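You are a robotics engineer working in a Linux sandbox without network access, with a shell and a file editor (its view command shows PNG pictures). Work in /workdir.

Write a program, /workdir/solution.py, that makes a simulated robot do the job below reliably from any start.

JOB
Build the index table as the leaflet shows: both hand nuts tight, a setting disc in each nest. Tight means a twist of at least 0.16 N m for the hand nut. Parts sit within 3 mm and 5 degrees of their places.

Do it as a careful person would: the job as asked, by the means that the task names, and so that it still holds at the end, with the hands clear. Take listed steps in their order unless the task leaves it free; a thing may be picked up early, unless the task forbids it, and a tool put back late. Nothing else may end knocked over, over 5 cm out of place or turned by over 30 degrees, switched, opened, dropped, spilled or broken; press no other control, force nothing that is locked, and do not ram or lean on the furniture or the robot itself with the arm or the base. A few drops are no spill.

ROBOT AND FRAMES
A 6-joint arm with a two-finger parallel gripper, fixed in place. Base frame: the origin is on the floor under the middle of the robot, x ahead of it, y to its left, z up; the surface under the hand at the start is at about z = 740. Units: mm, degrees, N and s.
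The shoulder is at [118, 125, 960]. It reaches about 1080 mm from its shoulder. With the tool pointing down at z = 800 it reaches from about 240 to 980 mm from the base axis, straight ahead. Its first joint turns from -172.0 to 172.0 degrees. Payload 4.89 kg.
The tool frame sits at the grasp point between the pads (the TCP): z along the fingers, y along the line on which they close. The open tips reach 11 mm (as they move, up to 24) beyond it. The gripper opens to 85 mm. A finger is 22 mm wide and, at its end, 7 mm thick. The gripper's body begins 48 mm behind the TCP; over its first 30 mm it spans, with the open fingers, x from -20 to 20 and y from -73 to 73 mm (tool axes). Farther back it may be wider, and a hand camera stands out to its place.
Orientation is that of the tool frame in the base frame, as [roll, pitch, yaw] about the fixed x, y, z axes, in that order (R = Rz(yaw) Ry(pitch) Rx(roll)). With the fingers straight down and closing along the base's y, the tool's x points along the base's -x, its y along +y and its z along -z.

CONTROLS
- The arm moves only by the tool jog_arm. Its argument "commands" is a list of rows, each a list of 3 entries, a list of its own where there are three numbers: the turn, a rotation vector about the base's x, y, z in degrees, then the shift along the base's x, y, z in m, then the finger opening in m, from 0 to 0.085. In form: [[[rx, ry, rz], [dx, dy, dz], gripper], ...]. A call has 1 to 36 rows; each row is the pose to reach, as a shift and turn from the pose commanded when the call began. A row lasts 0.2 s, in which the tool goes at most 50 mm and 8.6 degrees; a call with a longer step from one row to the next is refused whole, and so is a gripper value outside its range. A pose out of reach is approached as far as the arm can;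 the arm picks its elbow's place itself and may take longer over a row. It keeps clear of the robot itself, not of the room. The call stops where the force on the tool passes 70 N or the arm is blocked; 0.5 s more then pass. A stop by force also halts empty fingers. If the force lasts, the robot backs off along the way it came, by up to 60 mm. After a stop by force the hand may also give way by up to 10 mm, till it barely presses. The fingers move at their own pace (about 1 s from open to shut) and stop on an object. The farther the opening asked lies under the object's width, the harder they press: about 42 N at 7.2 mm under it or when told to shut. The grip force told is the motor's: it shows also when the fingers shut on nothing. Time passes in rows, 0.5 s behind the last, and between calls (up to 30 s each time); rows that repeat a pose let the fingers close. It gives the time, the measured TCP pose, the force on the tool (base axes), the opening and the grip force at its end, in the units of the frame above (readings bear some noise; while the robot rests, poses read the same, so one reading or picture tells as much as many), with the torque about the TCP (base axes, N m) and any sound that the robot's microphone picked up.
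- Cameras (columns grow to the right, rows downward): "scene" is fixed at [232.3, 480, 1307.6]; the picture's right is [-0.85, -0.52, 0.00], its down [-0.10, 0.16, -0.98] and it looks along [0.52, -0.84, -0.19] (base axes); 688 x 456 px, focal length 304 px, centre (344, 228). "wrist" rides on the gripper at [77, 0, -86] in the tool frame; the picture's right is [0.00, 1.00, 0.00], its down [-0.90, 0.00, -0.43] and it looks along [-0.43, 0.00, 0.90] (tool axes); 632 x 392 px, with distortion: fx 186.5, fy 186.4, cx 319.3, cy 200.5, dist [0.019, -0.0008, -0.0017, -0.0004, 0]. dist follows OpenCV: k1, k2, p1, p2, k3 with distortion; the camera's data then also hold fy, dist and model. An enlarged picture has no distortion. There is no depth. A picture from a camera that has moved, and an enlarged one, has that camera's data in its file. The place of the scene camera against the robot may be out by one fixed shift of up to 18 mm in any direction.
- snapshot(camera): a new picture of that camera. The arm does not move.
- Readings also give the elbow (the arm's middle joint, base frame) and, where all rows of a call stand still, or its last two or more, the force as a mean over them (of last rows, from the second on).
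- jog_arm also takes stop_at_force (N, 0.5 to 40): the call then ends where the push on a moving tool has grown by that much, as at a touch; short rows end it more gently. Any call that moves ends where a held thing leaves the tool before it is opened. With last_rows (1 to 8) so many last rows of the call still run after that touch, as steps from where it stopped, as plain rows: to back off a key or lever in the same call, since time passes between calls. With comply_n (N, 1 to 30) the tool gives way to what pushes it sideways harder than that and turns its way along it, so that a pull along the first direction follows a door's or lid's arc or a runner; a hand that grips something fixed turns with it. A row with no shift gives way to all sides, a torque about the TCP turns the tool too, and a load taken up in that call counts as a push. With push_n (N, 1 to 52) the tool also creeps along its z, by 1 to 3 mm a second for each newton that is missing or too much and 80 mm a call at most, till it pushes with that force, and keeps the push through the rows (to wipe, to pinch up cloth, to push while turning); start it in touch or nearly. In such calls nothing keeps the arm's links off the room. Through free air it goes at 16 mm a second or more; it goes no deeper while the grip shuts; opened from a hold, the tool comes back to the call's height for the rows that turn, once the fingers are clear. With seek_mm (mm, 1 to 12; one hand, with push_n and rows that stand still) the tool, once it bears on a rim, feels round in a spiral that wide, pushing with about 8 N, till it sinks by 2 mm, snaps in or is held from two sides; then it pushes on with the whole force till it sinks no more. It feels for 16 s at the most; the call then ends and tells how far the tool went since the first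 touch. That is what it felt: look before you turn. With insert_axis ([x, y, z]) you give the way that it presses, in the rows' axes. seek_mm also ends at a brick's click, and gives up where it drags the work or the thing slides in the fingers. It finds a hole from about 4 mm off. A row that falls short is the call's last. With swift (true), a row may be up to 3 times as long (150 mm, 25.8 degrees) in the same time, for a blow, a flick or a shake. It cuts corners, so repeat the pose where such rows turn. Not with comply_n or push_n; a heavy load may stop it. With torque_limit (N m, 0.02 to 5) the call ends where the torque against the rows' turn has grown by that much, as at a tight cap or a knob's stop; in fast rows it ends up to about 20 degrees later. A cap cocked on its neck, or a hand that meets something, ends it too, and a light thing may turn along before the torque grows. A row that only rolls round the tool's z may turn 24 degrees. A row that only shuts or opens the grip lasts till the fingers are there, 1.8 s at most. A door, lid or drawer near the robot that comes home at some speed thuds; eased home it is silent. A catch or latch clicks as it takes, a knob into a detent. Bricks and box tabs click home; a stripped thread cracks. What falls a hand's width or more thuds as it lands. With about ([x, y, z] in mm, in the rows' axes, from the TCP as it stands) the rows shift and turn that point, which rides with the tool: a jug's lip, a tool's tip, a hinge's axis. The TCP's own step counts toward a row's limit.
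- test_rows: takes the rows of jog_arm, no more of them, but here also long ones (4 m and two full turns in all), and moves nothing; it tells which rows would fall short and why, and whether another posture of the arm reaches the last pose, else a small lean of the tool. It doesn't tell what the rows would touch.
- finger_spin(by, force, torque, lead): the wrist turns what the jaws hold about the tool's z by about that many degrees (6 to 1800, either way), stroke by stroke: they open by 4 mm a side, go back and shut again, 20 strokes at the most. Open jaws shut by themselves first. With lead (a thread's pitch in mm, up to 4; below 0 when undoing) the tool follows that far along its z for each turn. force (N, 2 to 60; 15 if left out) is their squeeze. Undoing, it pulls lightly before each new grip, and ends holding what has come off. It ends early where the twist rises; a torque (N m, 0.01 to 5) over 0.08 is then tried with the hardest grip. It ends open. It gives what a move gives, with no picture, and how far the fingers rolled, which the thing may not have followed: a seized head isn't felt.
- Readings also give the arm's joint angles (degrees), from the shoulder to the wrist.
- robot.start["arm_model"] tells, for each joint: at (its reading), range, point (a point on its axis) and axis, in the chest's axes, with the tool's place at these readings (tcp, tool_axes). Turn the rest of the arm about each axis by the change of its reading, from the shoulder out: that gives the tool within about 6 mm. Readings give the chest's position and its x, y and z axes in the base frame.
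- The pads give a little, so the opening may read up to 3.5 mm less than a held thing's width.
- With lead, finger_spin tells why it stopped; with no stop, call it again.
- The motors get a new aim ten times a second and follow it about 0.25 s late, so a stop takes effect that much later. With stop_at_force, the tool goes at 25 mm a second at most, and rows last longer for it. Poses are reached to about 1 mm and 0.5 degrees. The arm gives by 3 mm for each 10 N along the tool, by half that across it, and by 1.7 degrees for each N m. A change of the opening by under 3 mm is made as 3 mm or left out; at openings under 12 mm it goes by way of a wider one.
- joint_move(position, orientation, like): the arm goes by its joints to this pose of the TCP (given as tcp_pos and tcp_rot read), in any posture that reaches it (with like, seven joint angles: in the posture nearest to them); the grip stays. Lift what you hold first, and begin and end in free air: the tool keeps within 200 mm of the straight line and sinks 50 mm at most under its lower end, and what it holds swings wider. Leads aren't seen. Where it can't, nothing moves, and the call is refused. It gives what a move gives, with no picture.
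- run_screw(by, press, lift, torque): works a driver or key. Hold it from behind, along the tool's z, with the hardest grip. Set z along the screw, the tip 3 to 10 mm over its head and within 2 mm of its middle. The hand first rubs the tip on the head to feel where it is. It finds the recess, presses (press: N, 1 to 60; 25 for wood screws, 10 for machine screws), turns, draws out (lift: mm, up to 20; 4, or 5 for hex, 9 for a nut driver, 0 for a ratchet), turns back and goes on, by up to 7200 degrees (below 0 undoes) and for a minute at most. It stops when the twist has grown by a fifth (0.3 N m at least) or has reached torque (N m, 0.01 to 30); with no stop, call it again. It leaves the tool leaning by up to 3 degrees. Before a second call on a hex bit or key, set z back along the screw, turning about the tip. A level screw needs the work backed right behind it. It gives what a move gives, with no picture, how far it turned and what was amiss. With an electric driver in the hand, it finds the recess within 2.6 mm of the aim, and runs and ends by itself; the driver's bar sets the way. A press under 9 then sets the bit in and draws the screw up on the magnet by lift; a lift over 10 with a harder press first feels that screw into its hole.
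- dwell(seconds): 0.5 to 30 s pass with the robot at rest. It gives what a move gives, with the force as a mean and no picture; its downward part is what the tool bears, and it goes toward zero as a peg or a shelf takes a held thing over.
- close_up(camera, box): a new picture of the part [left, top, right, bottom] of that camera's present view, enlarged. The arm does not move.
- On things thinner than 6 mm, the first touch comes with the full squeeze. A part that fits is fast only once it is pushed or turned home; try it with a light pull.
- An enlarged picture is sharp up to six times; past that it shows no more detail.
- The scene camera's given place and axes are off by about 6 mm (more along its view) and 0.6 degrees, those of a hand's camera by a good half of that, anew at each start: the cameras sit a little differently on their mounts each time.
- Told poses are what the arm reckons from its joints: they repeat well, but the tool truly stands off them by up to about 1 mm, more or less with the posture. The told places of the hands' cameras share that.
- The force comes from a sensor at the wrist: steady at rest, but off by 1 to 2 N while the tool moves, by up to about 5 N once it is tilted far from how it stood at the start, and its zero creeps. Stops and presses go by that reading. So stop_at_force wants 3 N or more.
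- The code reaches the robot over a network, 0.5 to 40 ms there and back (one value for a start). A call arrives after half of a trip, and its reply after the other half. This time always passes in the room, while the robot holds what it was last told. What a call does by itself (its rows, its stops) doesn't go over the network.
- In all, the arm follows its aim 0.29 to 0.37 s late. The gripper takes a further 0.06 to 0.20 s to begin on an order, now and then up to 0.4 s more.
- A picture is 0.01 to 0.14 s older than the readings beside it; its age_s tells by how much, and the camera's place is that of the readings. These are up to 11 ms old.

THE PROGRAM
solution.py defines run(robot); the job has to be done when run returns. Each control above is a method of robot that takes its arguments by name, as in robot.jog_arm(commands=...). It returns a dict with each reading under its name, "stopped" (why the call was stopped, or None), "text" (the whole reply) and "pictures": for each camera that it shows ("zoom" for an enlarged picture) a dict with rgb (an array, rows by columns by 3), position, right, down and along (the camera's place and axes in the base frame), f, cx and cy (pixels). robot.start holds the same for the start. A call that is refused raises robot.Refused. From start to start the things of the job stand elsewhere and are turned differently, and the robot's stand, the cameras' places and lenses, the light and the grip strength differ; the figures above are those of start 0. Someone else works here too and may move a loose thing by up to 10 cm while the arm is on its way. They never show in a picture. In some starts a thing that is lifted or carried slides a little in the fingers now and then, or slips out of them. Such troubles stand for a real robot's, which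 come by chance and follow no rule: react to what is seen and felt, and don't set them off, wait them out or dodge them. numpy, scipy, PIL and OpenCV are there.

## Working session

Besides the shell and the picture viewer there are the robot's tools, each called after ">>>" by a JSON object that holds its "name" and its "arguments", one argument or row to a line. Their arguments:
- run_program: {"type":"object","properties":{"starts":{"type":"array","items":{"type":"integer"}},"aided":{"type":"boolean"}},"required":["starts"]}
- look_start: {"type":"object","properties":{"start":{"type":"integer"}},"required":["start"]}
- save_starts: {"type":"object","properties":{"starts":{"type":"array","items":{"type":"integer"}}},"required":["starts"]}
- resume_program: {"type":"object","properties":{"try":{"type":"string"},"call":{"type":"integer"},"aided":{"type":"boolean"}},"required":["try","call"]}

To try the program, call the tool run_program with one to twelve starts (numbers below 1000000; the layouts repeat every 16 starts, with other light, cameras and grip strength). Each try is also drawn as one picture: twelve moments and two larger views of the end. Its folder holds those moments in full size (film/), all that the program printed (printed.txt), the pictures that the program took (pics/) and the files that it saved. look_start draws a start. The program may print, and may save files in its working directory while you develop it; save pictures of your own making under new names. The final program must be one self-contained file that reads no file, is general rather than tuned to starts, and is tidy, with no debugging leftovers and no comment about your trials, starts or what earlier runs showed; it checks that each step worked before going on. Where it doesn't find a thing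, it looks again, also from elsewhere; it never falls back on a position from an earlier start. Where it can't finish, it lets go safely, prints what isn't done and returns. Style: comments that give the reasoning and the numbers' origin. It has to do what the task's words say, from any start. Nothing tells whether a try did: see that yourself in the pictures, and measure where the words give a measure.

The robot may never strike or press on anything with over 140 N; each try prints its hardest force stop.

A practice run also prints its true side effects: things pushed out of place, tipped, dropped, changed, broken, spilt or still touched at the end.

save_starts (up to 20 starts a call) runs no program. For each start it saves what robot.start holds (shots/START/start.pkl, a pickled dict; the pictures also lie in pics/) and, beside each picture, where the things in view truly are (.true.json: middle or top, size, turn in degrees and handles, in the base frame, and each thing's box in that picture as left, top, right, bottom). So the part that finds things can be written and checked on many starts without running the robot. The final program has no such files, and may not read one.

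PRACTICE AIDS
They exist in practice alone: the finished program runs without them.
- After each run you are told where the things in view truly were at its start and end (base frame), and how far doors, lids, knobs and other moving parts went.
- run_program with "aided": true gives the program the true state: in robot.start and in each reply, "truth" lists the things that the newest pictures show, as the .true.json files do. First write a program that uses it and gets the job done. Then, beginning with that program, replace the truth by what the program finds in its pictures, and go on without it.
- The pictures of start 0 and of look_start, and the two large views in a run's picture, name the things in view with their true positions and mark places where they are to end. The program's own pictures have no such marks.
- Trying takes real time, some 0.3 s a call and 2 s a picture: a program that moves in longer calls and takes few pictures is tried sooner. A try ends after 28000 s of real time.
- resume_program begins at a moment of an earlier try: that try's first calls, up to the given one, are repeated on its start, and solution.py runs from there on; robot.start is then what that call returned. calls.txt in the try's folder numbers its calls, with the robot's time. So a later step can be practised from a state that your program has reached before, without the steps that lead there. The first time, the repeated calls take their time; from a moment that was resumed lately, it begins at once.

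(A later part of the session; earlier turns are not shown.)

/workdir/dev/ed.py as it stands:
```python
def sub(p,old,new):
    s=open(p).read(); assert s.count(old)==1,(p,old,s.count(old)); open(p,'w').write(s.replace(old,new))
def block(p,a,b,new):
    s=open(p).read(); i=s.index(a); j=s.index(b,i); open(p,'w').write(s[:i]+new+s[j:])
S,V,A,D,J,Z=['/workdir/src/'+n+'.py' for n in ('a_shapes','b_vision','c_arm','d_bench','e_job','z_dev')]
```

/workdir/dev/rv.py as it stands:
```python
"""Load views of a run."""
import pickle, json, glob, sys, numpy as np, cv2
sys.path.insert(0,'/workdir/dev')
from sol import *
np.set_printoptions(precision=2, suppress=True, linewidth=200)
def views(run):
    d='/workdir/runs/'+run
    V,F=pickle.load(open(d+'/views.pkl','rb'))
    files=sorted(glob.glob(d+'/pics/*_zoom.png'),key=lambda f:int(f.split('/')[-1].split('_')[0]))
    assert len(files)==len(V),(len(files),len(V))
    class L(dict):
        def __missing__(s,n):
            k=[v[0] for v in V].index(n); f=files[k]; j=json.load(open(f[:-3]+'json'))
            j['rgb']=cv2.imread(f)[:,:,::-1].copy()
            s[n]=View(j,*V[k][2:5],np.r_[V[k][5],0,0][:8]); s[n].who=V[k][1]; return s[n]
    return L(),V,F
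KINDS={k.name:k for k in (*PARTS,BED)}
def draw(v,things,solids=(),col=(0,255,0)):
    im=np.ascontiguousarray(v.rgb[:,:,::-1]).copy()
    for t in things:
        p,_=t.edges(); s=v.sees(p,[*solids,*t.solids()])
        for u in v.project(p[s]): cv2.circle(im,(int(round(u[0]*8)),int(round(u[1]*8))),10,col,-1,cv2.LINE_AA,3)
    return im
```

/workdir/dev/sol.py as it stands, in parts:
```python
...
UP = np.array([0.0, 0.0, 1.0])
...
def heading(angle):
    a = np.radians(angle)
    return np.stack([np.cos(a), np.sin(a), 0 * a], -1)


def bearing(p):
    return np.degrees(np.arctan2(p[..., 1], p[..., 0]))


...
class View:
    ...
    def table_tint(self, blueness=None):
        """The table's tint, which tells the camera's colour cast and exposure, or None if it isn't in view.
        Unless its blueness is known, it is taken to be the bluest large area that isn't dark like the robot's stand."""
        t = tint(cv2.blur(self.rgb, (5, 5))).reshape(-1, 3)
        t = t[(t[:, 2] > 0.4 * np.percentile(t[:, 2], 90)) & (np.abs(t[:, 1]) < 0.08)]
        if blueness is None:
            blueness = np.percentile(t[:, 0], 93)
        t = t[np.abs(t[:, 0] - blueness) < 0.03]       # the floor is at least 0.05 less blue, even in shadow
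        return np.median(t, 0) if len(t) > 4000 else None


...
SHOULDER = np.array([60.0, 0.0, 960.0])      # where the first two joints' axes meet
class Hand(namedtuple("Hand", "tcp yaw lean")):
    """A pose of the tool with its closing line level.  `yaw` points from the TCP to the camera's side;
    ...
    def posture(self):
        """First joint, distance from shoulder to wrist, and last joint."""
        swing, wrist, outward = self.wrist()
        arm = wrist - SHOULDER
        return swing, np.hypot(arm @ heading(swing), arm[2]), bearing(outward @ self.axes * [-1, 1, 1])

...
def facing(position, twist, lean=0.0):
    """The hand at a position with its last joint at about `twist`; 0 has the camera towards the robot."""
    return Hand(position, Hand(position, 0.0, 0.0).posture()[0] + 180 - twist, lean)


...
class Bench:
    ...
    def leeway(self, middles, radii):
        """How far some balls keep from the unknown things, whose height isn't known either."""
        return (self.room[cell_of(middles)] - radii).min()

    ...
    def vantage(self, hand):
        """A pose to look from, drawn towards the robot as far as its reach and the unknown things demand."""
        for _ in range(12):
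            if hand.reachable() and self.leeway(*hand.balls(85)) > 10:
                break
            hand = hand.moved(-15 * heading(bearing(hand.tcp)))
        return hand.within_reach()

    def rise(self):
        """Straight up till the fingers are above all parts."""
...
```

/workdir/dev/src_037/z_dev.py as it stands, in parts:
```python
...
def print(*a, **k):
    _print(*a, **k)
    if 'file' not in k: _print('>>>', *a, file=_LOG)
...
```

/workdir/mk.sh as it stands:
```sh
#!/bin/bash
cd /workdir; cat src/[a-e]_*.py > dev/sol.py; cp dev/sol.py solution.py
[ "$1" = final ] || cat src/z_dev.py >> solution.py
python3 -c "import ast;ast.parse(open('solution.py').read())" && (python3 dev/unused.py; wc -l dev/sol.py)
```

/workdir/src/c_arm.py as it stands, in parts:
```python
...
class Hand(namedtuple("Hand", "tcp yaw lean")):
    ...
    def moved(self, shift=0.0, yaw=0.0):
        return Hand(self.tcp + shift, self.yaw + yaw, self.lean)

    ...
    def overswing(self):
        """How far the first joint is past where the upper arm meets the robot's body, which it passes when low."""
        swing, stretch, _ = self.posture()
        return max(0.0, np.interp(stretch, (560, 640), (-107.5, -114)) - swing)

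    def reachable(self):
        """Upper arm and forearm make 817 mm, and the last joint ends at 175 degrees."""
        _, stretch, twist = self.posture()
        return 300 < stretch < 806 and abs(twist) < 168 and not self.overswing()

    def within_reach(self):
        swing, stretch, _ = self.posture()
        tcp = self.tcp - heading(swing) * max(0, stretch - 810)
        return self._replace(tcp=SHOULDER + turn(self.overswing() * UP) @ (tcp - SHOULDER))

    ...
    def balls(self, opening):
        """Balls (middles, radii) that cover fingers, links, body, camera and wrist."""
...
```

```bash
cd /workdir && PYTHONPATH=dev python3 - <<'E'
from ed import *
sub(A,"and not self.overswing()","and self.overswing() < 0.5")
sub(A,"How far the first joint is past where the upper arm meets the robot's body, which it passes when low.","How far the first joint is past its limit, which the robot's body sets; a stretched arm goes further.")
sub(D,"""        for _ in range(12):
            if hand.reachable() and self.leeway(*hand.balls(85)) > 10:
                break
            hand = hand.moved(-15 * heading(bearing(hand.tcp)))
        return hand.within_reach()
""","""        for _ in range(12):
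            hand = hand.within_reach()
            if hand.reachable() and self.leeway(*hand.balls(85)) > 10:
                break
            hand = hand.moved(-15 * heading(bearing(hand.tcp)))
        return hand.within_reach()
""")
sub(V,"Unless its blueness is known, it is taken to be the bluest large area that isn't dark like the robot's stand.","Unless its blueness is known, it is taken to be the bluest large area of those that aren't dark.")
E
./mk.sh; awk 'length>120' src/[a-e]*.py
```

```text
1757 dev/sol.py
```

>>> {"name": "run_program", "arguments": {
  "starts": [40,1000,1002,1006,1010,1024,1025,1026,1028,1029,1031,1034]
}}

```text
start 40: the program ran to its end; ended at 738 s after 440 calls; force stops 0; side effects: none; picture: runs/043_start40/film.png
truly, at the start (base frame, mm): bed plate middle [508.0, -504.0, 788.0], turned -127.0 degrees; short bush middle [396.0, -347.0, 745.0], turned -156.0 degrees; tall bush middle [624.0, -576.0, 748.0], turned -5.0 degrees; driver wheel middle [174.0, -552.0, 759.0], turned 62.0 degrees; star wheel middle [334.0, -761.0, 755.0], turned 34.0 degrees; toothed pulley middle [441.0, -298.0, 750.0], turned 63.0 degrees; dial plate middle [650.0, -202.0, 753.0], turned -40.0 degrees; disc nest middle [719.0, -357.0, 748.0], turned 103.0 degrees; setting disc middle [73.0, -640.0, 746.0], turned -55.0 degrees; disc nest middle [816.0, -269.0, 748.0], turned -35.0 degrees; setting disc middle [144.0, -802.0, 746.0], turned -136.0 degrees; disc nest middle [873.0, -165.0, 748.0], turned 47.0 degrees; setting disc middle [224.0, -844.0, 746.0], turned -105.0 degrees; disc nest middle [913.0, -319.0, 748.0], turned 12.0 degrees; setting disc middle [106.0, -726.0, 746.0], turned 60.0 degrees; hand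 nut middle [531.0, -774.0, 750.0], turned 3.0 degrees
truly, at the end (base frame, mm): bed plate middle [507.0, -503.0, 788.0], turned -127.0 degrees; driver wheel middle [470.0, -552.0, 786.0], turned -126.0 degrees; toothed pulley middle [477.0, -543.0, 808.0], turned 144.0 degrees; dial plate middle [541.0, -460.0, 810.0], turned -38.0 degrees; disc nest middle [547.0, -511.0, 813.0], turned 87.0 degrees; setting disc middle [592.0, -453.0, 823.0], turned 5.0 degrees; disc nest middle [592.0, -453.0, 813.0], turned -6.0 degrees; setting disc middle [488.0, -466.0, 823.0], turned -61.0 degrees; disc nest middle [489.0, -466.0, 813.0], turned 62.0 degrees; setting disc middle [547.0, -511.0, 823.0], turned -75.0 degrees; disc nest middle [534.0, -408.0, 813.0], turned -19.0 degrees; setting disc middle [534.0, -408.0, 823.0], turned 106.0 degrees; hand nut middle [541.0, -460.0, 834.0], turned -29.0 degrees; hand nut middle [477.0, -543.0, 829.0], turned -29.0 degrees; leaflet middle [777.0, -641.0, 873.0], turned -138.0 degrees
looking round: the arm was stopped on its way
All steps are done.

start 1000: the program ran to its end; ended at 868 s after 502 calls; force stops 0; side effects: none; picture: runs/043_start1000/film.png
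truly, at the start (base frame, mm): bed plate middle [508.0, -503.0, 788.0], turned -127.0 degrees; short bush middle [396.0, -347.0, 745.0], turned -156.0 degrees; tall bush middle [625.0, -576.0, 748.0], turned -5.0 degrees; driver wheel middle [174.0, -552.0, 759.0], turned 62.0 degrees; star wheel middle [334.0, -761.0, 755.0], turned 34.0 degrees; toothed pulley middle [441.0, -298.0, 750.0], turned 63.0 degrees; dial plate middle [650.0, -201.0, 753.0], turned -40.0 degrees; disc nest middle [719.0, -357.0, 748.0], turned 103.0 degrees; setting disc middle [73.0, -640.0, 746.0], turned -55.0 degrees; disc nest middle [816.0, -269.0, 748.0], turned -35.0 degrees; setting disc middle [145.0, -802.0, 746.0], turned -136.0 degrees; disc nest middle [873.0, -165.0, 748.0], turned 47.0 degrees; setting disc middle [224.0, -844.0, 746.0], turned -105.0 degrees; disc nest middle [913.0, -319.0, 748.0], turned 12.0 degrees; setting disc middle [106.0, -726.0, 746.0], turned 60.0 degrees; hand nut middle [531.0, -774.0, 750.0], turned 3.0 degrees
truly, at the end (base frame, mm): bed plate middle [508.0, -503.0, 788.0], turned -127.0 degrees; driver wheel middle [470.0, -552.0, 786.0], turned -127.0 degrees; toothed pulley middle [477.0, -543.0, 808.0], turned 141.0 degrees; dial plate middle [541.0, -460.0, 810.0], turned -37.0 degrees; disc nest middle [548.0, -511.0, 813.0], turned 83.0 degrees; setting disc middle [592.0, -453.0, 823.0], turned 30.0 degrees; disc nest middle [592.0, -453.0, 813.0], turned -4.0 degrees; setting disc middle [488.0, -467.0, 823.0], turned -62.0 degrees; disc nest middle [489.0, -467.0, 813.0], turned 62.0 degrees; setting disc middle [547.0, -511.0, 823.0], turned -75.0 degrees; disc nest middle [533.0, -409.0, 813.0], turned -18.0 degrees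; setting disc middle [533.0, -409.0, 823.0], turned 105.0 degrees; hand nut middle [541.0, -460.0, 834.0], turned -32.0 degrees; hand nut middle [478.0, -543.0, 829.0], turned -29.0 degrees; leaflet middle [778.0, -641.0, 873.0], turned -138.0 degrees
dial plate: the part left the fingers
disc nest 1: the part left the fingers
disc nest 1: the disc nest isn't where it was
All steps are done.

start 1002: the program ran to its end; ended at 735 s after 433 calls; force stops 0; side effects: none; picture: runs/043_start1002/film.png
truly, at the start (base frame, mm): bed plate middle [607.0, -487.0, 788.0], turned 37.0 degrees; short bush middle [636.0, -251.0, 745.0], turned 23.0 degrees; tall bush middle [443.0, -409.0, 748.0], turned -48.0 degrees; driver wheel middle [303.0, -540.0, 759.0], turned -141.0 degrees; star wheel middle [415.0, -663.0, 755.0], turned -127.0 degrees; toothed pulley middle [579.0, -293.0, 750.0], turned 10.0 degrees; dial plate middle [716.0, -152.0, 753.0], turned -49.0 degrees; disc nest middle [814.0, -385.0, 748.0], turned 163.0 degrees; setting disc middle [183.0, -620.0, 746.0], turned -164.0 degrees; disc nest middle [822.0, -267.0, 748.0], turned -145.0 degrees; setting disc middle [278.0, -700.0, 746.0], turned 92.0 degrees; disc nest middle [913.0, -160.0, 748.0], turned 22.0 degrees; setting disc middle [296.0, -796.0, 746.0], turned -151.0 degrees; disc nest middle [890.0, -5.0, 748.0], turned 45.0 degrees; setting disc middle [470.0, -783.0, 746.0], turned -115.0 degrees; hand nut middle [388.0, -446.0, 750.0], turned -14.0 degrees
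truly, at the end (base frame, mm): bed plate middle [607.0, -487.0, 788.0], turned 37.0 degrees; driver wheel middle [656.0, -450.0, 786.0], turned 37.0 degrees; toothed pulley middle [647.0, -457.0, 808.0], turned -51.0 degrees; dial plate middle [564.0, -520.0, 810.0], turned -53.0 degrees; disc nest middle [571.0, -469.0, 813.0], turned 133.0 degrees; setting disc middle [615.0, -528.0, 823.0], turned -104.0 degrees; disc nest middle [512.0, -513.0, 813.0], turned -130.0 degrees; setting disc middle [512.0, -513.0, 823.0], turned 122.0 degrees; disc nest middle [556.0, -572.0, 813.0], turned -24.0 degrees; setting disc middle [556.0, -572.0, 823.0], turned -136.0 degrees; disc nest middle [615.0, -528.0, 813.0], turned 30.0 degrees; setting disc middle [571.0, -470.0, 823.0], turned -131.0 degrees; hand nut middle [647.0, -457.0, 829.0], turned 31.0 degrees; hand nut middle [563.0, -520.0, 834.0], turned 59.0 degrees; leaflet middle [753.0, -674.0, 873.0], turned -135.0 degrees
All steps are done.

start 1006: the program ran to its end; ended at 1042 s after 551 calls; force stops 0; side effects: none; picture: runs/043_start1006/film.png
truly, at the start (base frame, mm): bed plate middle [451.0, -437.0, 788.0], turned -133.0 degrees; short bush middle [386.0, -225.0, 745.0], turned 161.0 degrees; tall bush middle [693.0, -401.0, 748.0], turned -14.0 degrees; driver wheel middle [243.0, -679.0, 759.0], turned 144.0 degrees; star wheel middle [335.0, -903.0, 755.0], turned 143.0 degrees; toothed pulley middle [200.0, -450.0, 750.0], turned -62.0 degrees; dial plate middle [600.0, -220.0, 753.0], turned -136.0 degrees; disc nest middle [884.0, -161.0, 748.0], turned 132.0 degrees; setting disc middle [143.0, -837.0, 746.0], turned -133.0 degrees; disc nest middle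 [749.0, -331.0, 748.0], turned -136.0 degrees; setting disc middle [72.0, -747.0, 746.0], turned 166.0 degrees; disc nest middle [824.0, -235.0, 748.0], turned -135.0 degrees; setting disc middle [455.0, -642.0, 746.0], turned 37.0 degrees; disc nest middle [705.0, -86.0, 748.0], turned -56.0 degrees; setting disc middle [464.0, -833.0, 746.0], turned -13.0 degrees; hand nut middle [241.0, -392.0, 750.0], turned 19.0 degrees
truly, at the end (base frame, mm): bed plate middle [451.0, -436.0, 788.0], turned -133.0 degrees; driver wheel middle [409.0, -481.0, 786.0], turned -132.0 degrees; toothed pulley middle [417.0, -473.0, 808.0], turned 46.0 degrees; dial plate middle [488.0, -396.0, 810.0], turned -132.0 degrees; disc nest middle [436.0, -399.0, 813.0], turned 147.0 degrees; setting disc middle [436.0, -399.0, 823.0], turned -58.0 degrees; disc nest middle [491.0, -448.0, 813.0], turned -151.0 degrees; setting disc middle [485.0, -344.0, 823.0], turned -149.0 degrees; disc nest middle [540.0, -394.0, 813.0], turned -135.0 degrees; setting disc middle [490.0, -448.0, 823.0], turned 37.0 degrees; disc nest middle [485.0, -344.0, 813.0], turned -86.0 degrees; setting disc middle [539.0, -394.0, 823.0], turned 47.0 degrees; hand nut middle [488.0, -396.0, 834.0], turned 70.0 degrees; hand nut middle [417.0, -473.0, 829.0], turned -124.0 degrees; leaflet middle [726.0, -614.0, 873.0], turned -141.0 degrees
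star wheel: the star wheel doesn't sit right
dial plate: the dial plate isn't where it was
All steps are done.

start 1010: the program ran to its end; ended at 916 s after 503 calls; force stops 0; side effects: none; picture: runs/043_start1010/film.png
truly, at the start (base frame, mm): bed plate middle [475.0, -461.0, 788.0], turned -135.0 degrees; short bush middle [283.0, -351.0, 745.0], turned 46.0 degrees; tall bush middle [388.0, -221.0, 748.0], turned -139.0 degrees; driver wheel middle [207.0, -564.0, 759.0], turned -131.0 degrees; star wheel middle [296.0, -749.0, 755.0], turned -142.0 degrees; toothed pulley middle [344.0, -417.0, 750.0], turned 105.0 degrees; dial plate middle [583.0, -195.0, 753.0], turned -135.0 degrees; disc nest middle [824.0, -365.0, 748.0], turned -20.0 degrees; setting disc middle [89.0, -643.0, 746.0], turned 150.0 degrees; disc nest middle [388.0, -321.0, 748.0], turned -12.0 degrees; setting disc middle [153.0, -724.0, 746.0], turned -15.0 degrees; disc nest middle [814.0, -183.0, 748.0], turned 67.0 degrees; setting disc middle [187.0, -812.0, 746.0], turned -46.0 degrees; disc nest middle [665.0, -77.0, 748.0], turned 160.0 degrees; setting disc middle [365.0, -900.0, 746.0], turned 96.0 degrees; hand nut middle [57.0, -567.0, 750.0], turned 118.0 degrees
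truly, at the end (base frame, mm): bed plate middle [474.0, -460.0, 788.0], turned -135.0 degrees; driver wheel middle [431.0, -503.0, 786.0], turned -135.0 degrees; toothed pulley middle [439.0, -495.0, 808.0], turned 133.0 degrees; dial plate middle [514.0, -422.0, 810.0], turned -135.0 degrees; disc nest middle [565.0, -422.0, 813.0], turned 10.0 degrees; setting disc middle [565.0, -422.0, 823.0], turned -135.0 degrees; disc nest middle [513.0, -474.0, 813.0], turned -12.0 degrees; setting disc middle [514.0, -473.0, 823.0], turned 15.0 degrees; disc nest middle [461.0, -422.0, 813.0], turned 82.0 degrees; setting disc middle [461.0, -422.0, 823.0], turned 29.0 degrees; disc nest middle [513.0, -370.0, 813.0], turned 130.0 degrees; setting disc middle [513.0, -369.0, 823.0], turned 126.0 degrees; hand nut middle [514.0, -422.0, 834.0], turned 152.0 degrees; hand nut middle [439.0, -495.0, 829.0], turned -128.0 degrees; leaflet middle [652.0, -725.0, 873.0], turned -144.0 degrees
short bush: the part left the fingers
tall bush, seen again: the tall bush doesn't sit right
All steps are done.

start 1024: the program ran to its end; ended at 780 s after 479 calls; force stops 0; side effects: none; picture: runs/043_start1024/film.png
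truly, at the start (base frame, mm): bed plate middle [569.0, -499.0, 788.0], turned -135.0 degrees; short bush middle [418.0, -468.0, 745.0], turned -4.0 degrees; tall bush middle [525.0, -370.0, 748.0], turned 145.0 degrees; driver wheel middle [278.0, -668.0, 759.0], turned -130.0 degrees; star wheel middle [420.0, -814.0, 755.0], turned -38.0 degrees; toothed pulley middle [619.0, -663.0, 750.0], turned -164.0 degrees; dial plate middle [714.0, -206.0, 753.0], turned -17.0 degrees; disc nest middle [924.0, -320.0, 748.0], turned -65.0 degrees; setting disc middle [180.0, -769.0, 746.0], turned 38.0 degrees; disc nest middle [909.0, -84.0, 748.0], turned -22.0 degrees; setting disc middle [461.0, -954.0, 746.0], turned 161.0 degrees; disc nest middle [949.0, -184.0, 748.0], turned -151.0 degrees; setting disc middle [205.0, -879.0, 746.0], turned -129.0 degrees; disc nest middle [937.0, -499.0, 748.0], turned -10.0 degrees; setting disc middle [361.0, -942.0, 746.0], turned 30.0 degrees; hand nut middle [459.0, -420.0, 750.0], turned 65.0 degrees
truly, at the end (base frame, mm): bed plate middle [569.0, -498.0, 788.0], turned -135.0 degrees; driver wheel middle [525.0, -542.0, 786.0], turned -135.0 degrees; toothed pulley middle [533.0, -534.0, 808.0], turned -44.0 degrees; dial plate middle [608.0, -460.0, 810.0], turned -45.0 degrees; disc nest middle [659.0, -459.0, 813.0], turned -34.0 degrees; setting disc middle [659.0, -459.0, 823.0], turned 113.0 degrees; disc nest middle [555.0, -460.0, 813.0], turned -22.0 degrees; setting disc middle [607.0, -511.0, 823.0], turned 176.0 degrees; disc nest middle [607.0, -407.0, 813.0], turned 179.0 degrees; setting disc middle [555.0, -459.0, 823.0], turned -83.0 degrees; disc nest middle [607.0, -511.0, 813.0], turned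 -24.0 degrees; setting disc middle [607.0, -407.0, 823.0], turned 60.0 degrees; hand nut middle [534.0, -534.0, 829.0], turned 69.0 degrees; hand nut middle [608.0, -459.0, 834.0], turned -116.0 degrees; leaflet middle [754.0, -764.0, 873.0], turned -139.0 degrees
star wheel: the star wheel isn't where it was
All steps are done.

start 1025: the program ran to its end; ended at 709 s after 450 calls; force stops 0; side effects: none; picture: runs/043_start1025/film.png
truly, at the start (base frame, mm): bed plate middle [548.0, -517.0, 788.0], turned 137.0 degrees; short bush middle [381.0, -389.0, 745.0], turned 41.0 degrees; tall bush middle [577.0, -238.0, 748.0], turned 68.0 degrees; driver wheel middle [228.0, -665.0, 759.0], turned -139.0 degrees; star wheel middle [436.0, -711.0, 755.0], turned -131.0 degrees; toothed pulley middle [316.0, -586.0, 750.0], turned -61.0 degrees; dial plate middle [985.0, -343.0, 753.0], turned 104.0 degrees; disc nest middle [706.0, -348.0, 748.0], turned -127.0 degrees; setting disc middle [294.0, -790.0, 746.0], turned -77.0 degrees; disc nest middle [689.0, -236.0, 748.0], turned -114.0 degrees; setting disc middle [155.0, -787.0, 746.0], turned -139.0 degrees; disc nest middle [851.0, -461.0, 748.0], turned -121.0 degrees; setting disc middle [226.0, -983.0, 746.0], turned -84.0 degrees; disc nest middle [805.0, -125.0, 748.0], turned 45.0 degrees; setting disc middle [175.0, -886.0, 746.0], turned 119.0 degrees; hand nut middle [77.0, -756.0, 750.0], turned 23.0 degrees
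truly, at the end (base frame, mm): bed plate middle [548.0, -516.0, 788.0], turned 137.0 degrees; driver wheel middle [503.0, -475.0, 786.0], turned 138.0 degrees; toothed pulley middle [512.0, -482.0, 808.0], turned -44.0 degrees; dial plate middle [588.0, -554.0, 810.0], turned 47.0 degrees; disc nest middle [537.0, -555.0, 813.0], turned -127.0 degrees; setting disc middle [536.0, -555.0, 823.0], turned -32.0 degrees; disc nest middle [640.0, -553.0, 813.0], turned -84.0 degrees; setting disc middle [590.0, -606.0, 823.0], turned -139.0 degrees; disc nest middle [590.0, -606.0, 813.0], turned -167.0 degrees; setting disc middle [587.0, -502.0, 823.0], turned -68.0 degrees; disc nest middle [587.0, -502.0, 813.0], turned -15.0 degrees; setting disc middle [641.0, -553.0, 823.0], turned -166.0 degrees; hand nut middle [588.0, -554.0, 834.0], turned 68.0 degrees; hand nut middle [511.0, -482.0, 829.0], turned -127.0 degrees; leaflet middle [736.0, -722.0, 873.0], turned -137.0 degrees
All steps are done.

start 1026: the program ran to its end; ended at 888 s after 505 calls; force stops 0; side effects: none; picture: runs/043_start1026/film.png
truly, at the start (base frame, mm): bed plate middle [475.0, -460.0, 788.0], turned -135.0 degrees; short bush middle [283.0, -351.0, 745.0], turned 46.0 degrees; tall bush middle [388.0, -221.0, 748.0], turned -139.0 degrees; driver wheel middle [207.0, -564.0, 759.0], turned -131.0 degrees; star wheel middle [296.0, -749.0, 755.0], turned -142.0 degrees; toothed pulley middle [344.0, -417.0, 750.0], turned 105.0 degrees; dial plate middle [583.0, -194.0, 753.0], turned -135.0 degrees; disc nest middle [824.0, -365.0, 748.0], turned -20.0 degrees; setting disc middle [89.0, -643.0, 746.0], turned 150.0 degrees; disc nest middle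 [388.0, -321.0, 748.0], turned -12.0 degrees; setting disc middle [153.0, -724.0, 746.0], turned -15.0 degrees; disc nest middle [814.0, -183.0, 748.0], turned 67.0 degrees; setting disc middle [187.0, -812.0, 746.0], turned -46.0 degrees; disc nest middle [665.0, -77.0, 748.0], turned 160.0 degrees; setting disc middle [366.0, -900.0, 746.0], turned 96.0 degrees; hand nut middle [58.0, -567.0, 750.0], turned 118.0 degrees
truly, at the end (base frame, mm): bed plate middle [475.0, -460.0, 788.0], turned -135.0 degrees; driver wheel middle [431.0, -504.0, 786.0], turned -136.0 degrees; toothed pulley middle [439.0, -496.0, 808.0], turned 132.0 degrees; dial plate middle [514.0, -422.0, 810.0], turned -134.0 degrees; disc nest middle [565.0, -422.0, 813.0], turned 10.0 degrees; setting disc middle [565.0, -422.0, 823.0], turned -135.0 degrees; disc nest middle [514.0, -474.0, 813.0], turned -11.0 degrees; setting disc middle [513.0, -474.0, 823.0], turned 16.0 degrees; disc nest middle [461.0, -423.0, 813.0], turned 82.0 degrees; setting disc middle [461.0, -422.0, 823.0], turned 29.0 degrees; disc nest middle [513.0, -370.0, 813.0], turned 131.0 degrees; setting disc middle [513.0, -370.0, 823.0], turned 127.0 degrees; hand nut middle [514.0, -422.0, 834.0], turned 159.0 degrees; hand nut middle [439.0, -496.0, 829.0], turned -127.0 degrees; leaflet middle [652.0, -725.0, 873.0], turned -144.0 degrees
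star wheel: the star wheel doesn't sit right
dial plate: the dial plate isn't where it was
All steps are done.

start 1028: the program ran to its end; ended at 739 s after 447 calls; force stops 0; side effects: none; picture: runs/043_start1028/film.png
truly, at the start (base frame, mm): bed plate middle [505.0, -515.0, 788.0], turned -132.0 degrees; short bush middle [460.0, -290.0, 745.0], turned 110.0 degrees; tall bush middle [332.0, -325.0, 748.0], turned -167.0 degrees; driver wheel middle [150.0, -559.0, 759.0], turned -34.0 degrees; star wheel middle [339.0, -697.0, 755.0], turned -119.0 degrees; toothed pulley middle [238.0, -455.0, 750.0], turned 50.0 degrees; dial plate middle [604.0, -206.0, 753.0], turned -137.0 degrees; disc nest middle [934.0, -371.0, 748.0], turned 15.0 degrees; setting disc middle [212.0, -735.0, 746.0], turned 41.0 degrees; disc nest middle [423.0, -367.0, 748.0], turned -129.0 degrees; setting disc middle [65.0, -806.0, 746.0], turned -162.0 degrees; disc nest middle [787.0, -143.0, 748.0], turned 55.0 degrees; setting disc middle [297.0, -971.0, 746.0], turned -105.0 degrees; disc nest middle [717.0, -35.0, 748.0], turned 31.0 degrees; setting disc middle [302.0, -834.0, 746.0], turned 61.0 degrees; hand nut middle [93.0, -717.0, 750.0], turned -6.0 degrees
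truly, at the end (base frame, mm): bed plate middle [504.0, -515.0, 788.0], turned -132.0 degrees; driver wheel middle [464.0, -560.0, 786.0], turned -131.0 degrees; toothed pulley middle [471.0, -552.0, 808.0], turned 137.0 degrees; dial plate middle [541.0, -474.0, 810.0], turned -132.0 degrees; disc nest middle [593.0, -471.0, 813.0], turned 46.0 degrees; setting disc middle [544.0, -526.0, 823.0], turned 56.0 degrees; disc nest middle [544.0, -526.0, 813.0], turned -160.0 degrees; setting disc middle [489.0, -477.0, 823.0], turned -72.0 degrees; disc nest middle [538.0, -422.0, 813.0], turned 11.0 degrees; setting disc middle [538.0, -422.0, 823.0], turned -75.0 degrees; disc nest middle [490.0, -477.0, 813.0], turned 46.0 degrees; setting disc middle [593.0, -471.0, 823.0], turned 137.0 degrees; hand nut middle [541.0, -474.0, 834.0], turned 26.0 degrees; hand nut middle [471.0, -552.0, 829.0], turned -122.0 degrees; leaflet middle [614.0, -721.0, 873.0], turned -134.0 degrees
disc nest 1: the disc nest isn't where it was
All steps are done.

start 1029: the program ran to its end; ended at 764 s after 468 calls; force stops 0; side effects: none; picture: runs/043_start1029/film.png
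truly, at the start (base frame, mm): bed plate middle [475.0, -542.0, 788.0], turned -130.0 degrees; short bush middle [470.0, -718.0, 745.0], turned -26.0 degrees; tall bush middle [396.0, -395.0, 748.0], turned 116.0 degrees; driver wheel middle [132.0, -655.0, 759.0], turned -21.0 degrees; star wheel middle [352.0, -772.0, 755.0], turned -130.0 degrees; toothed pulley middle [347.0, -421.0, 750.0], turned 44.0 degrees; dial plate middle [581.0, -257.0, 753.0], turned -129.0 degrees; disc nest middle [778.0, -123.0, 748.0], turned -74.0 degrees; setting disc middle [56.0, -802.0, 746.0], turned -84.0 degrees; disc nest middle [804.0, -480.0, 748.0], turned -24.0 degrees; setting disc middle [219.0, -802.0, 746.0], turned -126.0 degrees; disc nest middle [758.0, -302.0, 748.0], turned 61.0 degrees; setting disc middle [381.0, -969.0, 746.0], turned 60.0 degrees; disc nest middle [703.0, -423.0, 748.0], turned -42.0 degrees; setting disc middle [292.0, -929.0, 746.0], turned -154.0 degrees; hand nut middle [206.0, -519.0, 750.0], turned 133.0 degrees
truly, at the end (base frame, mm): bed plate middle [475.0, -542.0, 788.0], turned -130.0 degrees; driver wheel middle [436.0, -589.0, 786.0], turned -130.0 degrees; toothed pulley middle [443.0, -580.0, 808.0], turned 138.0 degrees; dial plate middle [510.0, -500.0, 810.0], turned -129.0 degrees; disc nest middle [459.0, -504.0, 813.0], turned -59.0 degrees; setting disc middle [458.0, -504.0, 823.0], turned 5.0 degrees; disc nest middle [562.0, -494.0, 813.0], turned 21.0 degrees; setting disc middle [515.0, -551.0, 823.0], turned -96.0 degrees; disc nest middle [505.0, -447.0, 813.0], turned 30.0 degrees; setting disc middle [505.0, -448.0, 823.0], turned 75.0 degrees; disc nest middle [515.0, -552.0, 813.0], turned -57.0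 degrees; setting disc middle [562.0, -494.0, 823.0], turned -109.0 degrees; hand nut middle [510.0, -499.0, 834.0], turned 148.0 degrees; hand nut middle [443.0, -580.0, 829.0], turned 15.0 degrees; leaflet middle [642.0, -783.0, 873.0], turned -142.0 degrees
driver wheel: the driver wheel isn't between the fingers
All steps are done.

start 1031: the program ran to its end; ended at 931 s after 541 calls; force stops 0; side effects: none; picture: runs/043_start1031/film.png
truly, at the start (base frame, mm): bed plate middle [437.0, -552.0, 788.0], turned -159.0 degrees; short bush middle [322.0, -400.0, 745.0], turned 156.0 degrees; tall bush middle [408.0, -353.0, 748.0], turned 51.0 degrees; driver wheel middle [140.0, -650.0, 759.0], turned -128.0 degrees; star wheel middle [249.0, -766.0, 755.0], turned -43.0 degrees; toothed pulley middle [291.0, -451.0, 750.0], turned -124.0 degrees; dial plate middle [557.0, -243.0, 753.0], turned 48.0 degrees; disc nest middle [861.0, -410.0, 748.0], turned 97.0 degrees; setting disc middle [106.0, -870.0, 746.0], turned 40.0 degrees; disc nest middle [637.0, -426.0, 748.0], turned -115.0 degrees; setting disc middle [-8.0, -773.0, 746.0], turned 26.0 degrees; disc nest middle [756.0, -345.0, 748.0], turned -28.0 degrees; setting disc middle [435.0, -917.0, 746.0], turned 149.0 degrees; disc nest middle [862.0, -248.0, 748.0], turned -79.0 degrees; setting disc middle [172.0, -913.0, 746.0], turned -66.0 degrees; hand nut middle [179.0, -518.0, 750.0], turned 89.0 degrees
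truly, at the end (base frame, mm): bed plate middle [437.0, -552.0, 788.0], turned -159.0 degrees; driver wheel middle [379.0, -574.0, 786.0], turned -159.0 degrees; toothed pulley middle [390.0, -570.0, 808.0], turned 19.0 degrees; dial plate middle [488.0, -533.0, 810.0], turned 21.0 degrees; disc nest middle [508.0, -485.0, 813.0], turned 67.0 degrees; setting disc middle [508.0, -485.0, 823.0], turned 63.0 degrees; disc nest middle [467.0, -580.0, 813.0], turned -98.0 degrees; setting disc middle [439.0, -512.0, 823.0], turned 86.0 degrees; disc nest middle [535.0, -554.0, 813.0], turned -24.0 degrees; setting disc middle [466.0, -580.0, 823.0], turned 149.0 degrees; disc nest middle [440.0, -512.0, 813.0], turned -79.0 degrees; setting disc middle [535.0, -554.0, 823.0], turned -10.0 degrees; hand nut middle [488.0, -533.0, 834.0], turned 103.0 degrees; hand nut middle [390.0, -570.0, 829.0], turned 88.0 degrees; leaflet middle [686.0, -746.0, 873.0], turned -124.0 degrees
looking round: the arm was stopped on its way
toothed pulley: the part left the fingers
disc nest 1: the disc nest isn't between the fingers
setting disc 2: the part left the fingers
All steps are done.

start 1034: the program ran to its end; ended at 954 s after 556 calls; force stops 0; side effects: none; picture: runs/043_start1034/film.png
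truly, at the start (base frame, mm): bed plate middle [607.0, -487.0, 788.0], turned 37.0 degrees; short bush middle [636.0, -251.0, 745.0], turned 23.0 degrees; tall bush middle [443.0, -409.0, 748.0], turned -48.0 degrees; driver wheel middle [303.0, -540.0, 759.0], turned -141.0 degrees; star wheel middle [415.0, -663.0, 755.0], turned -127.0 degrees; toothed pulley middle [579.0, -293.0, 750.0], turned 10.0 degrees; dial plate middle [716.0, -152.0, 753.0], turned -49.0 degrees; disc nest middle [814.0, -385.0, 748.0], turned 163.0 degrees; setting disc middle [182.0, -620.0, 746.0], turned -164.0 degrees; disc nest middle [822.0, -268.0, 748.0], turned -145.0 degrees; setting disc middle [278.0, -700.0, 746.0], turned 92.0 degrees; disc nest middle [913.0, -160.0, 748.0], turned 22.0 degrees; setting disc middle [296.0, -796.0, 746.0], turned -151.0 degrees; disc nest middle [890.0, -5.0, 748.0], turned 45.0 degrees; setting disc middle [470.0, -783.0, 746.0], turned -115.0 degrees; hand nut middle [388.0, -446.0, 750.0], turned -14.0 degrees
truly, at the end (base frame, mm): bed plate middle [607.0, -487.0, 788.0], turned 37.0 degrees; driver wheel middle [656.0, -450.0, 786.0], turned 37.0 degrees; toothed pulley middle [648.0, -457.0, 808.0], turned -142.0 degrees; dial plate middle [564.0, -520.0, 810.0], turned -52.0 degrees; disc nest middle [570.0, -469.0, 813.0], turned 148.0 degrees; setting disc middle [615.0, -526.0, 823.0], turned -104.0 degrees; disc nest middle [512.0, -514.0, 813.0], turned -130.0 degrees; setting disc middle [512.0, -514.0, 823.0], turned 122.0 degrees; disc nest middle [557.0, -572.0, 813.0], turned -39.0 degrees; setting disc middle [557.0, -571.0, 823.0], turned -133.0 degrees; disc nest middle [616.0, -527.0, 813.0], turned 30.0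 degrees; setting disc middle [570.0, -469.0, 823.0], turned -133.0 degrees; hand nut middle [647.0, -457.0, 829.0], turned 28.0 degrees; hand nut middle [563.0, -520.0, 834.0], turned 59.0 degrees; leaflet middle [753.0, -674.0, 873.0], turned -135.0 degrees
toothed pulley: the part left the fingers
disc nest 3: the part left the fingers
setting disc 1: the part left the fingers
setting disc 3: the part left the fingers
All steps are done.
```

```bash
cd /workdir; for r in runs/043_start*; do echo == $r; awk '/^#/{n=$1} /^>>>/{print n, $0}' $r/dev.txt | cut -c1-170; done; head -3 runs/043_start40/dev.txt | cut -c1-200;  head -3 runs/043_start1031/dev.txt | cut -c1-200; head -3 runs/043_start1028/dev.txt | cut -c1-200; cat dev/lg.sh; cat dev/last.py
```

```text
== runs/043_start1000
#191 >>> dial plate: the part left the fingers
#307 >>> disc nest 1: the part left the fingers
#323 >>> disc nest 1: the disc nest isn't where it was
#344 >>> hunt #339 at [ 668. -394.  754.] best 0.50 up [ 660. -402.   10.    0.  -15.   11.]
#502 >>> All steps are done.
== runs/043_start1002
#433 >>> All steps are done.
== runs/043_start1006
#110 >>> star wheel: the star wheel doesn't sit right
#129 >>> hunt #124 at [ 339. -235.  754.] best -0.59 up [ 352. -211.   55.   94.   24.  -26.]
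#137 >>> hunt #132 at [ 464. -111.  754.] best -0.63 up [ 465. -113.   25.  175.  -26.   15.]
#145 >>> hunt #140 at [ 397. -969.  754.] best -0.10 up [ 391. -980.   18.   44.    8.   -8.]
#153 >>> hunt #148 wide [ 488. -396.] [[489.0, -396.0, 807.0], [421.0, -406.0, 767.0]]
#161 >>> hunt #156 at [ 489. -396.  807.] best 0.66 up [ 489. -396.   33.   46.    0.    0.]
#263 >>> dial plate: the dial plate isn't where it was
#283 >>> hunt #278 at [ 341. -232.  754.] best -0.19 up [ 331. -220.   97.   88.    0.    0.]
#291 >>> hunt #286 at [ 397. -969.  754.] best -0.15 up [ 411. -974.   60.   87.    0.    0.]
#299 >>> hunt #294 wide [ 600. -219.] [[599.0, -219.0, 754.0]]
#307 >>> hunt #302 at [ 599. -219.  754.] best 0.42 up [ 600. -219.    1.   44.    0.    0.]
#551 >>> All steps are done.
== runs/043_start1010
#53 >>> short bush: the part left the fingers
#67 >>> tall bush, seen again: the tall bush doesn't sit right
#83 >>> hunt #78 at [ 143. -426.  755.] best -0.30 side [ 133. -429.    2.  123.    0.    0.]
#91 >>> hunt #86 at [  363. -1013.   755.] best -0.11 up [  355. -1023.    -3.     0.     9.    29.]
#99 >>> hunt #94 wide [ 516. -419.] [[514.0, -421.0, 766.0], [399.0, -533.0, 771.0], [522.0, -414.0, 768.0]]
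#107 >>> hunt #102 at [ 514. -421.  766.] best 0.57 up [ 514. -421.   18.    0.    0.    0.]
#503 >>> All steps are done.
== runs/043_start1024
#71 >>> star wheel: the star wheel isn't where it was
#479 >>> All steps are done.
== runs/043_start1025
#450 >>> All steps are done.
== runs/043_start1026
#103 >>> star wheel: the star wheel doesn't sit right
#124 >>> hunt #119 at [  369. -1003.   755.] best -0.48 up [  351. -1004.     5.    82.   -10.    22.]
#132 >>> hunt #127 wide [ 513. -422.] [[513.0, -422.0, 807.0]]
#140 >>> hunt #135 at [ 513. -422.  807.] best 0.99 up [ 513. -422.   32.   44.    0.    0.]
#248 >>> dial plate: the dial plate isn't where it was
#505 >>> All steps are done.
== runs/043_start1028
#278 >>> disc nest 1: the disc nest isn't where it was
#447 >>> All steps are done.
== runs/043_start1029
#59 >>> driver wheel: the driver wheel isn't between the fingers
#468 >>> All steps are done.
== runs/043_start1031
#1 >>> looking round: the arm was stopped on its way
#94 >>> toothed pulley: the part left the fingers
#112 >>> hunt #107 wide [ 373. -550.] [[358.0, -530.0, 794.0], [362.0, -523.0, 768.0], [362.0, -522.0, 799.0], [456.0, -598.0, 772.0]]
#120 >>> hunt #115 at [ 358. -530.  794.] best 0.95 up [ 358. -531.   43.    0.    0.    0.]
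#338 >>> disc nest 1: the disc nest isn't between the fingers
#451 >>> setting disc 2: the part left the fingers
#541 >>> All steps are done.
== runs/043_start1034
#90 >>> toothed pulley: the part left the fingers
#110 >>> hunt #105 at [ 601. -311.  754.] best 0.62 side [ 592. -312.    1.  208.    0.    0.]
#355 >>> disc nest 3: the part left the fingers
#413 >>> setting disc 1: the part left the fingers
#478 >>> setting disc 3: the part left the fingers
#556 >>> All steps are done.
== runs/043_start40
#1 >>> looking round: the arm was stopped on its way
#440 >>> All steps are done.
#1 t=1.4 travel<overview n=10 p=[ -17.8 -616.2 1110.4] y=-176.0 l=0.0 e=[-18.1 105.5 -79.6] r=[ 0.1  0.1 -2.6] F=[-0.4, 0.3, -0.5] T=[-0.04, -0.04, 0.0] w=85.1  
>>> looking round: the arm was stopped on its way
#2 t=3.5 travel<overview n=7 p=[  68.3 -618.3 1121.1] y=-169.0 l=0.0 e=[-0.9 -0.2  1.1] r=[-0.2 -0.  -0.1] F=[-0.2, 0.0, -0.5] T=[0.02, -0.01, 0.01] w=85.1  
#1 t=1.4 travel<overview n=10 p=[ -24.  -607.3 1112.8] y=-176.0 l=0.0 e=[-24.3 114.4 -77.2] r=[ 0.   0.  -3.1] F=[-0.8, 0.1, 0.3] T=[-0.03, -0.09, 0.0] w=85.0  
>>> looking round: the arm was stopped on its way
#2 t=3.5 travel<overview n=7 p=[  69.2 -618.2 1120.1] y=-169.0 l=0.0 e=[-0.  -0.1  0.1] r=[-0.1  0.1  0.1] F=[-1.0, 0.5, -0.5] T=[-0.1, -0.13, -0.03] w=85.0  
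#1 t=3.4 travel<overview n=13 p=[  -0.  -721.9 1189.9] y=-176.0 l=0.0 e=[-0.3 -0.2 -0.1] r=[0.2 0.  0. ] F=[0.4, 0.4, -0.4] T=[-0.06, 0.08, -0.01] w=85.1  
#2 picture overview<begin
#3 t=6.4 travel<overview n=11 p=[ 271.1 -668.9 1189.7] y=-154.0 l=0.0 e=[ 0.4  0.2 -0.3] r=[-0.1 -0.   0.1] F=[-0.3, 0.2, 0.1] T=[-0.04, -0.04, 0.0] w=85.1  
#!/bin/bash
# lg.sh run from to : compact log between call numbers
awk -v a=$2 -v b=$3 '/^#/{n=substr($1,2)+0} n>=a&&n<=b' /workdir/runs/$1/dev.txt | grep -v " picture \|travel<overview" | sed -E 's/ r=\[[^]]*\]//; s/ +/ /g; s/in row ([0-9]+): the ([a-z]+).*/STOP\1 \2/; s/ l=-?0\.[0-9]//; s/ t=[0-9.]+//' | cut -c1-${4:-150}
# last.py out run:n[:x,y,z] ... : crops of pictures round a point
from rv import *
out=[]
for a in sys.argv[1:]:
    run,n,*p=a.split(':'); L,V,F=views(run)
    ns=[v[0] for v in V]; n=ns[int(n)] if int(n)<0 else int(n); v=L[n]
    im=np.ascontiguousarray(v.rgb[:,:,::-1]); h,w=im.shape[:2]
    if p:
        x=np.array(eval(p[0]),float); u=v.project(x); r=int(max(30,55*v.scale(x)))
        im=cv2.getRectSubPix(im,(2*r,2*r),tuple(map(float,u)))
    else: im=im[:,w//2-h//2:w//2+h//2]
    im=cv2.resize(im,(310,310),interpolation=cv2.INTER_CUBIC); cv2.putText(im,'%s #%d'%(run[-2:],n),(3,14),0,0.5,(255,0,255)); out.append(im)
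while len(out)%5: out.append(out[0]*0)
cv2.imwrite('/tmp/m.png',np.vstack([np.hstack(out[k:k+5]) for k in range(0,len(out),5)]))
```

```bash
cd /workdir && cat > /tmp/s43.py <<'E'
import sys,re;sys.path.insert(0,'dev')
from sol import *
def sh(h):
    swing,wrist,_=h.wrist(); arm=wrist-SHOULDER; d,z=arm@heading(swing),arm[2]; s=np.hypot(d,z)
    return np.degrees(np.arctan2(d,z)-np.arccos(min(1,(425**2+s*s-392**2)/(850*s)))), np.degrees(np.arctan2(d,z)-np.arccos(min(1,s/817)))
print(sh(Hand(np.array([-17.7,-616.3,1110.4]),181.5,0)),'true 15.7')
rows=[]
for l in open('runs/042_start40/printed.txt'):
    if l.startswith('z'): z=int(l.split()[1])
    elif l[0].isdigit():
        r=int(l[:3]); fl=re.findall(r'([B.x]) *(-\d+)',l[3:])
        for (f,sw),b in zip(fl,range(-102,-70,4)):
            h=facing(r*heading(b)+z*UP,-60)
            if f!='x' and -118<h.posture()[0]<-106: rows.append((round(sh(h)[0],1),round(sh(h)[1],1),round(h.posture()[0],1),f))
for r in sorted(rows): print(*r,end=' | ')
E
python3 /tmp/s43.py; echo; dev/lg.sh 043_start1006 95 112 200; dev/lg.sh 043_start1026 92 104 200
```

```text
(np.float64(15.686984697962165), np.float64(13.891519879788348)) true 15.7
-1.2 -3.7 -108.4 . | -1.1 -3.1 -108.4 . | -0.6 -3.1 -112.3 . | -0.5 -2.5 -112.3 . | 0.0 -2.5 -116.1 B | 0.1 -1.9 -116.1 B | 2.2 -1.0 -108.4 . | 2.7 -0.4 -112.3 . | 3.3 0.2 -116.1 B | 9.4 5.6 -108.4 . | 9.9 6.2 -112.3 . | 10.4 6.7 -116.1 B | 16.0 14.2 -108.0 . | 16.6 14.8 -111.8 B | 16.6 15.2 -108.0 . | 17.2 15.4 -115.7 B | 17.3 15.9 -111.8 B | 17.9 16.5 -115.7 B | 18.6 16.3 -108.0 . | 19.1 16.9 -111.8 B | 19.7 17.5 -115.7 B | 23.2 19.0 -108.4 . | 23.6 19.4 -112.3 B | 24.0 19.8 -116.1 B | 24.2 21.7 -108.0 . | 24.7 22.2 -111.8 B | 25.2 22.7 -115.7 B | 34.7 31.9 -108.0 . | 35.0 34.0 -108.9 . | 35.1 32.3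 -111.8 . | 35.5 32.7 -115.7 B | 35.6 34.2 -108.9 . | 35.8 34.7 -112.8 . | 36.3 34.9 -112.8 . | 36.5 35.5 -116.7 B | 36.9 35.5 -116.7 B | 39.4 38.8 -108.9 . | 39.5 37.9 -108.9 . | 40.1 38.5 -112.8 . | 40.5 39.9 -112.8 . | 40.6 39.0 -116.7 B | 41.7 41.2 -116.7 B | 47.5 45.7 -108.9 . | 48.0 46.2 -112.8 . | 48.5 46.7 -116.7 . | 59.3 58.6 -106.9 . | 60.3 59.6 -110.8 . | 60.8 60.4 -106.9 . | 61.3 60.6 -114.7 . | 62.8 62.5 -110.8 . | 64.4 63.5 -106.9 . | 65.2 64.3 -110.8 . | 65.4 65.3 -114.7 . | 66.0 65.1 -114.7 . | 
 locate sight star wheel q=0.70 x [ 313.25 -842.61 740.26 52.83 0. 0. ] d [ 0.16 -0.23 0. 0.14]
#96 pick<put_on n=4 p=[ 313. -843.1 806.7] y=105.3 e=[-0.3 -0.5 0.3] F=[0.1, 0.1, 0.5] T=[-0.04, 0.01, 0.0] w=51.2 
#97 reach_for<pick n=8 p=[ 313.2 -843. 774.1] y=105.3 e=[-0.1 -0.4 -0.3] F=[0.1, 0.2, 0.2] T=[-0.03, 0.0, 0.0] w=51.2 
 locate pick star wheel q=0.75 x [ 313.54 -842.33 740.26 52.83 0. 0. ] d [0.29 0.28 0. 0. ]
#99 set_opening<grasp n=1 p=[ 313.2 -843. 774.2] y=105.3 e=[-0. -0.3 -0.1] F=[-0.1, 0.4, 0.3] T=[-0.03, -0.13, 0.03] w=32.3 
#100 travel<carry n=28 p=[ 488.7 -396.7 885.7] y=99.6 e=[ 0.2 -0.2 0.5] F=[-0.1, 0.0, -2.4] T=[-0.01, -0.02, -0.01] w=32.3 
 fit check_work assembly q=0.60 x [ 451.38 -435.87 740.26 227.05 0. 0. ] d [ 0.37 0.39 0. -0.05 0. 0. ]
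 locate check_grip star wheel q=0.74 x [ 489.23 -396.02 851.76 47.38 -0.12 0.08] d [ 0.68 0.2 0. -0.06]
 refine check_grip star wheel q=0.74 x [ 489.22 -396.19 851.59 47.27 -0.53 0.19] d [-0.02 -0.17 -0.17 -0.1 -0.42 0.11]
#103 thread_on<put_on n=2 p=[ 488.7 -396.6 874.2] y=99.6 e=[ 0.2 -0. 0. ] F=[0.2, -0.1, -2.0] T=[0.0, 0.03, 0.01] w=32.3 
#104 lower<thread_on n=16 p=[ 488.8 -396.5 812.9] y=99.6 e=[0.2 0.1 8.2] F=[1.0, -1.0, -1.7] T=[-0.05, 0.06, -0.02] w=32.3 STOP16 force
#105 rock_home<put_on n=1 p=[ 488.9 -396.3 814.5] y=99.6 e=[ 0.1 0.2 -0.4] F=[0.3, 0.0, -2.2] T=[-0.02, 0.03, 0.0] w=32.3 
#106 lower<rock_home n=3 p=[ 489. -396.5 807.6] y=99.6 e=[ 0.2 -0.1 2.6] F=[0.3, -0.1, -2.3] T=[-0.05, 0.0, 0.01] w=32.3 STOP3 force
#107 set_opening<release n=1 p=[ 489. -396.5 807.7] y=99.5 e=[0. 0. 0.1] F=[-0.1, 0.3, 0.0] T=[-0.05, -0.03, 0.0] w=44.8 
#108 inspect<put_on n=3 p=[ 488.7 -396.1 876.7] y=99.5 e=[-0.3 0.4 -0.6] F=[-0.1, 0.0, -0.3] T=[0.0, -0.02, -0.02] w=44.8 
#109 inspect<put_on n=3 p=[ 488.8 -396.1 876.7] y=99.5 e=[-0.1 0.3 -0.4] F=[0.0, 0.0, -0.4] T=[-0.01, 0.0, -0.01] w=84.8 
 locate inspect star wheel q=0.57 x [ 488.78 -396.26 773.26 226.43 0. 0. ] d [ 0.34 -0.29 0. -0.68]
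 refine inspect star wheel q=0.75 x [ 488.76 -395.08 775.28 226.35 1.06 0.18] d [-0.02 1.18 2.02 -0.08 1.06 0.18]
>>> star wheel: the star wheel doesn't sit right
#111 set_opening<let_go n=1 p=[ 488.8 -396.1 876.7] y=99.5 e=[-0.1 0.2 -0.2] F=[0.0, -0.1, -0.3] T=[0.01, -0.01, -0.01] w=84.8 
#112 rise<let_go n=1 p=[ 488.8 -396.1 910.4] y=99.5 e=[-0. 0.1 0.1] F=[0.3, 0.1, -0.1] T=[-0.02, 0.03, -0.01] w=85.1 
#92 reach_for<pick n=8 p=[ 295.3 -748.9 774.8] y=98.1 e=[ 0.1 0.1 -0. ] F=[-0.4, 0.5, 0.5] T=[-0.07, -0.07, 0.02] w=51.1 
 locate pick star wheel q=0.96 x [ 294.99 -748.95 740.67 38.01 0. 0. ] d [-0.23 0.08 0. -0.06]
#94 set_opening<grasp n=1 p=[ 295.4 -748.8 774.7] y=98.1 e=[ 0.2 0.2 -0.1] F=[-0.1, -0.1, 0.6] T=[-0.02, -0.04, 0.05] w=33.5 
#95 travel<carry n=24 p=[ 512.7 -421.5 885.7] y=104.9 e=[ 0.2 -0.1 0. ] F=[-1.0, -0.6, -1.7] T=[0.06, -0.17, 0.03] w=33.5 
 fit check_work assembly q=0.95 x [ 473.53 -460.28 740.67 224.81 0. 0. ] d [ 0.06 -0.06 0. 0.08 0. 0. ]
 locate check_grip star wheel q=0.88 x [ 512.45 -421.57 851.67 44.61 0.27 -0.24] d [-0.42 -0.14 0. 0. ]
 refine check_grip star wheel q=0.90 x [ 512.34 -421.52 851.64 44.54 0.3 0.04] d [-0.11 0.05 -0.03 -0.07 0.03 0.28]
#98 thread_on<put_on n=2 p=[ 511.9 -420.8 874.8] y=104.9 e=[-0.6 0.6 0.1] F=[-0.9, 0.5, -1.5] T=[-0.09, -0.12, 0.02] w=33.5 
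#99 lower<thread_on n=16 p=[ 513.1 -421.6 807.9] y=104.9 e=[ 0.8 -0.4 2.8] F=[-0.7, 0.1, -1.6] T=[-0.03, -0.08, 0.02] w=33.5 STOP16 force
#100 set_opening<release n=1 p=[ 513.1 -421.6 807.9] y=104.8 e=[0. 0. 0.] F=[-0.6, 0.1, 0.3] T=[-0.05, -0.07, 0.01] w=45.2 
#101 inspect<put_on n=3 p=[ 512.9 -421.6 877.7] y=104.8 e=[-0.2 0. 0. ] F=[-1.2, 0.8, -0.8] T=[-0.13, -0.17, -0.01] w=45.2 
#102 inspect<put_on n=3 p=[ 512.9 -421.6 877.7] y=104.8 e=[-0.1 0. 0. ] F=[-1.2, 0.9, -1.2] T=[-0.16, -0.17, -0.01] w=85.2 
 locate inspect star wheel q=0.19 x [ 511.17 -422.85 773.67 224.52 0. 0. ] d [-1.37 -1.33 0. -0.2 ]
 refine inspect star wheel q=0.39 x [ 510.7 -421.76 775.46 224.66 -1.17 0.75] d [-0.47 1.09 1.79 0.14 -1.17 0.75]
>>> star wheel: the star wheel doesn't sit right
#104 set_opening<let_go n=1 p=[ 512.9 -421.6 877.7] y=104.8 e=[-0.1 0. 0. ] F=[-1.3, 0.7, -1.3] T=[-0.11, -0.2, 0.0] w=85.2 
```

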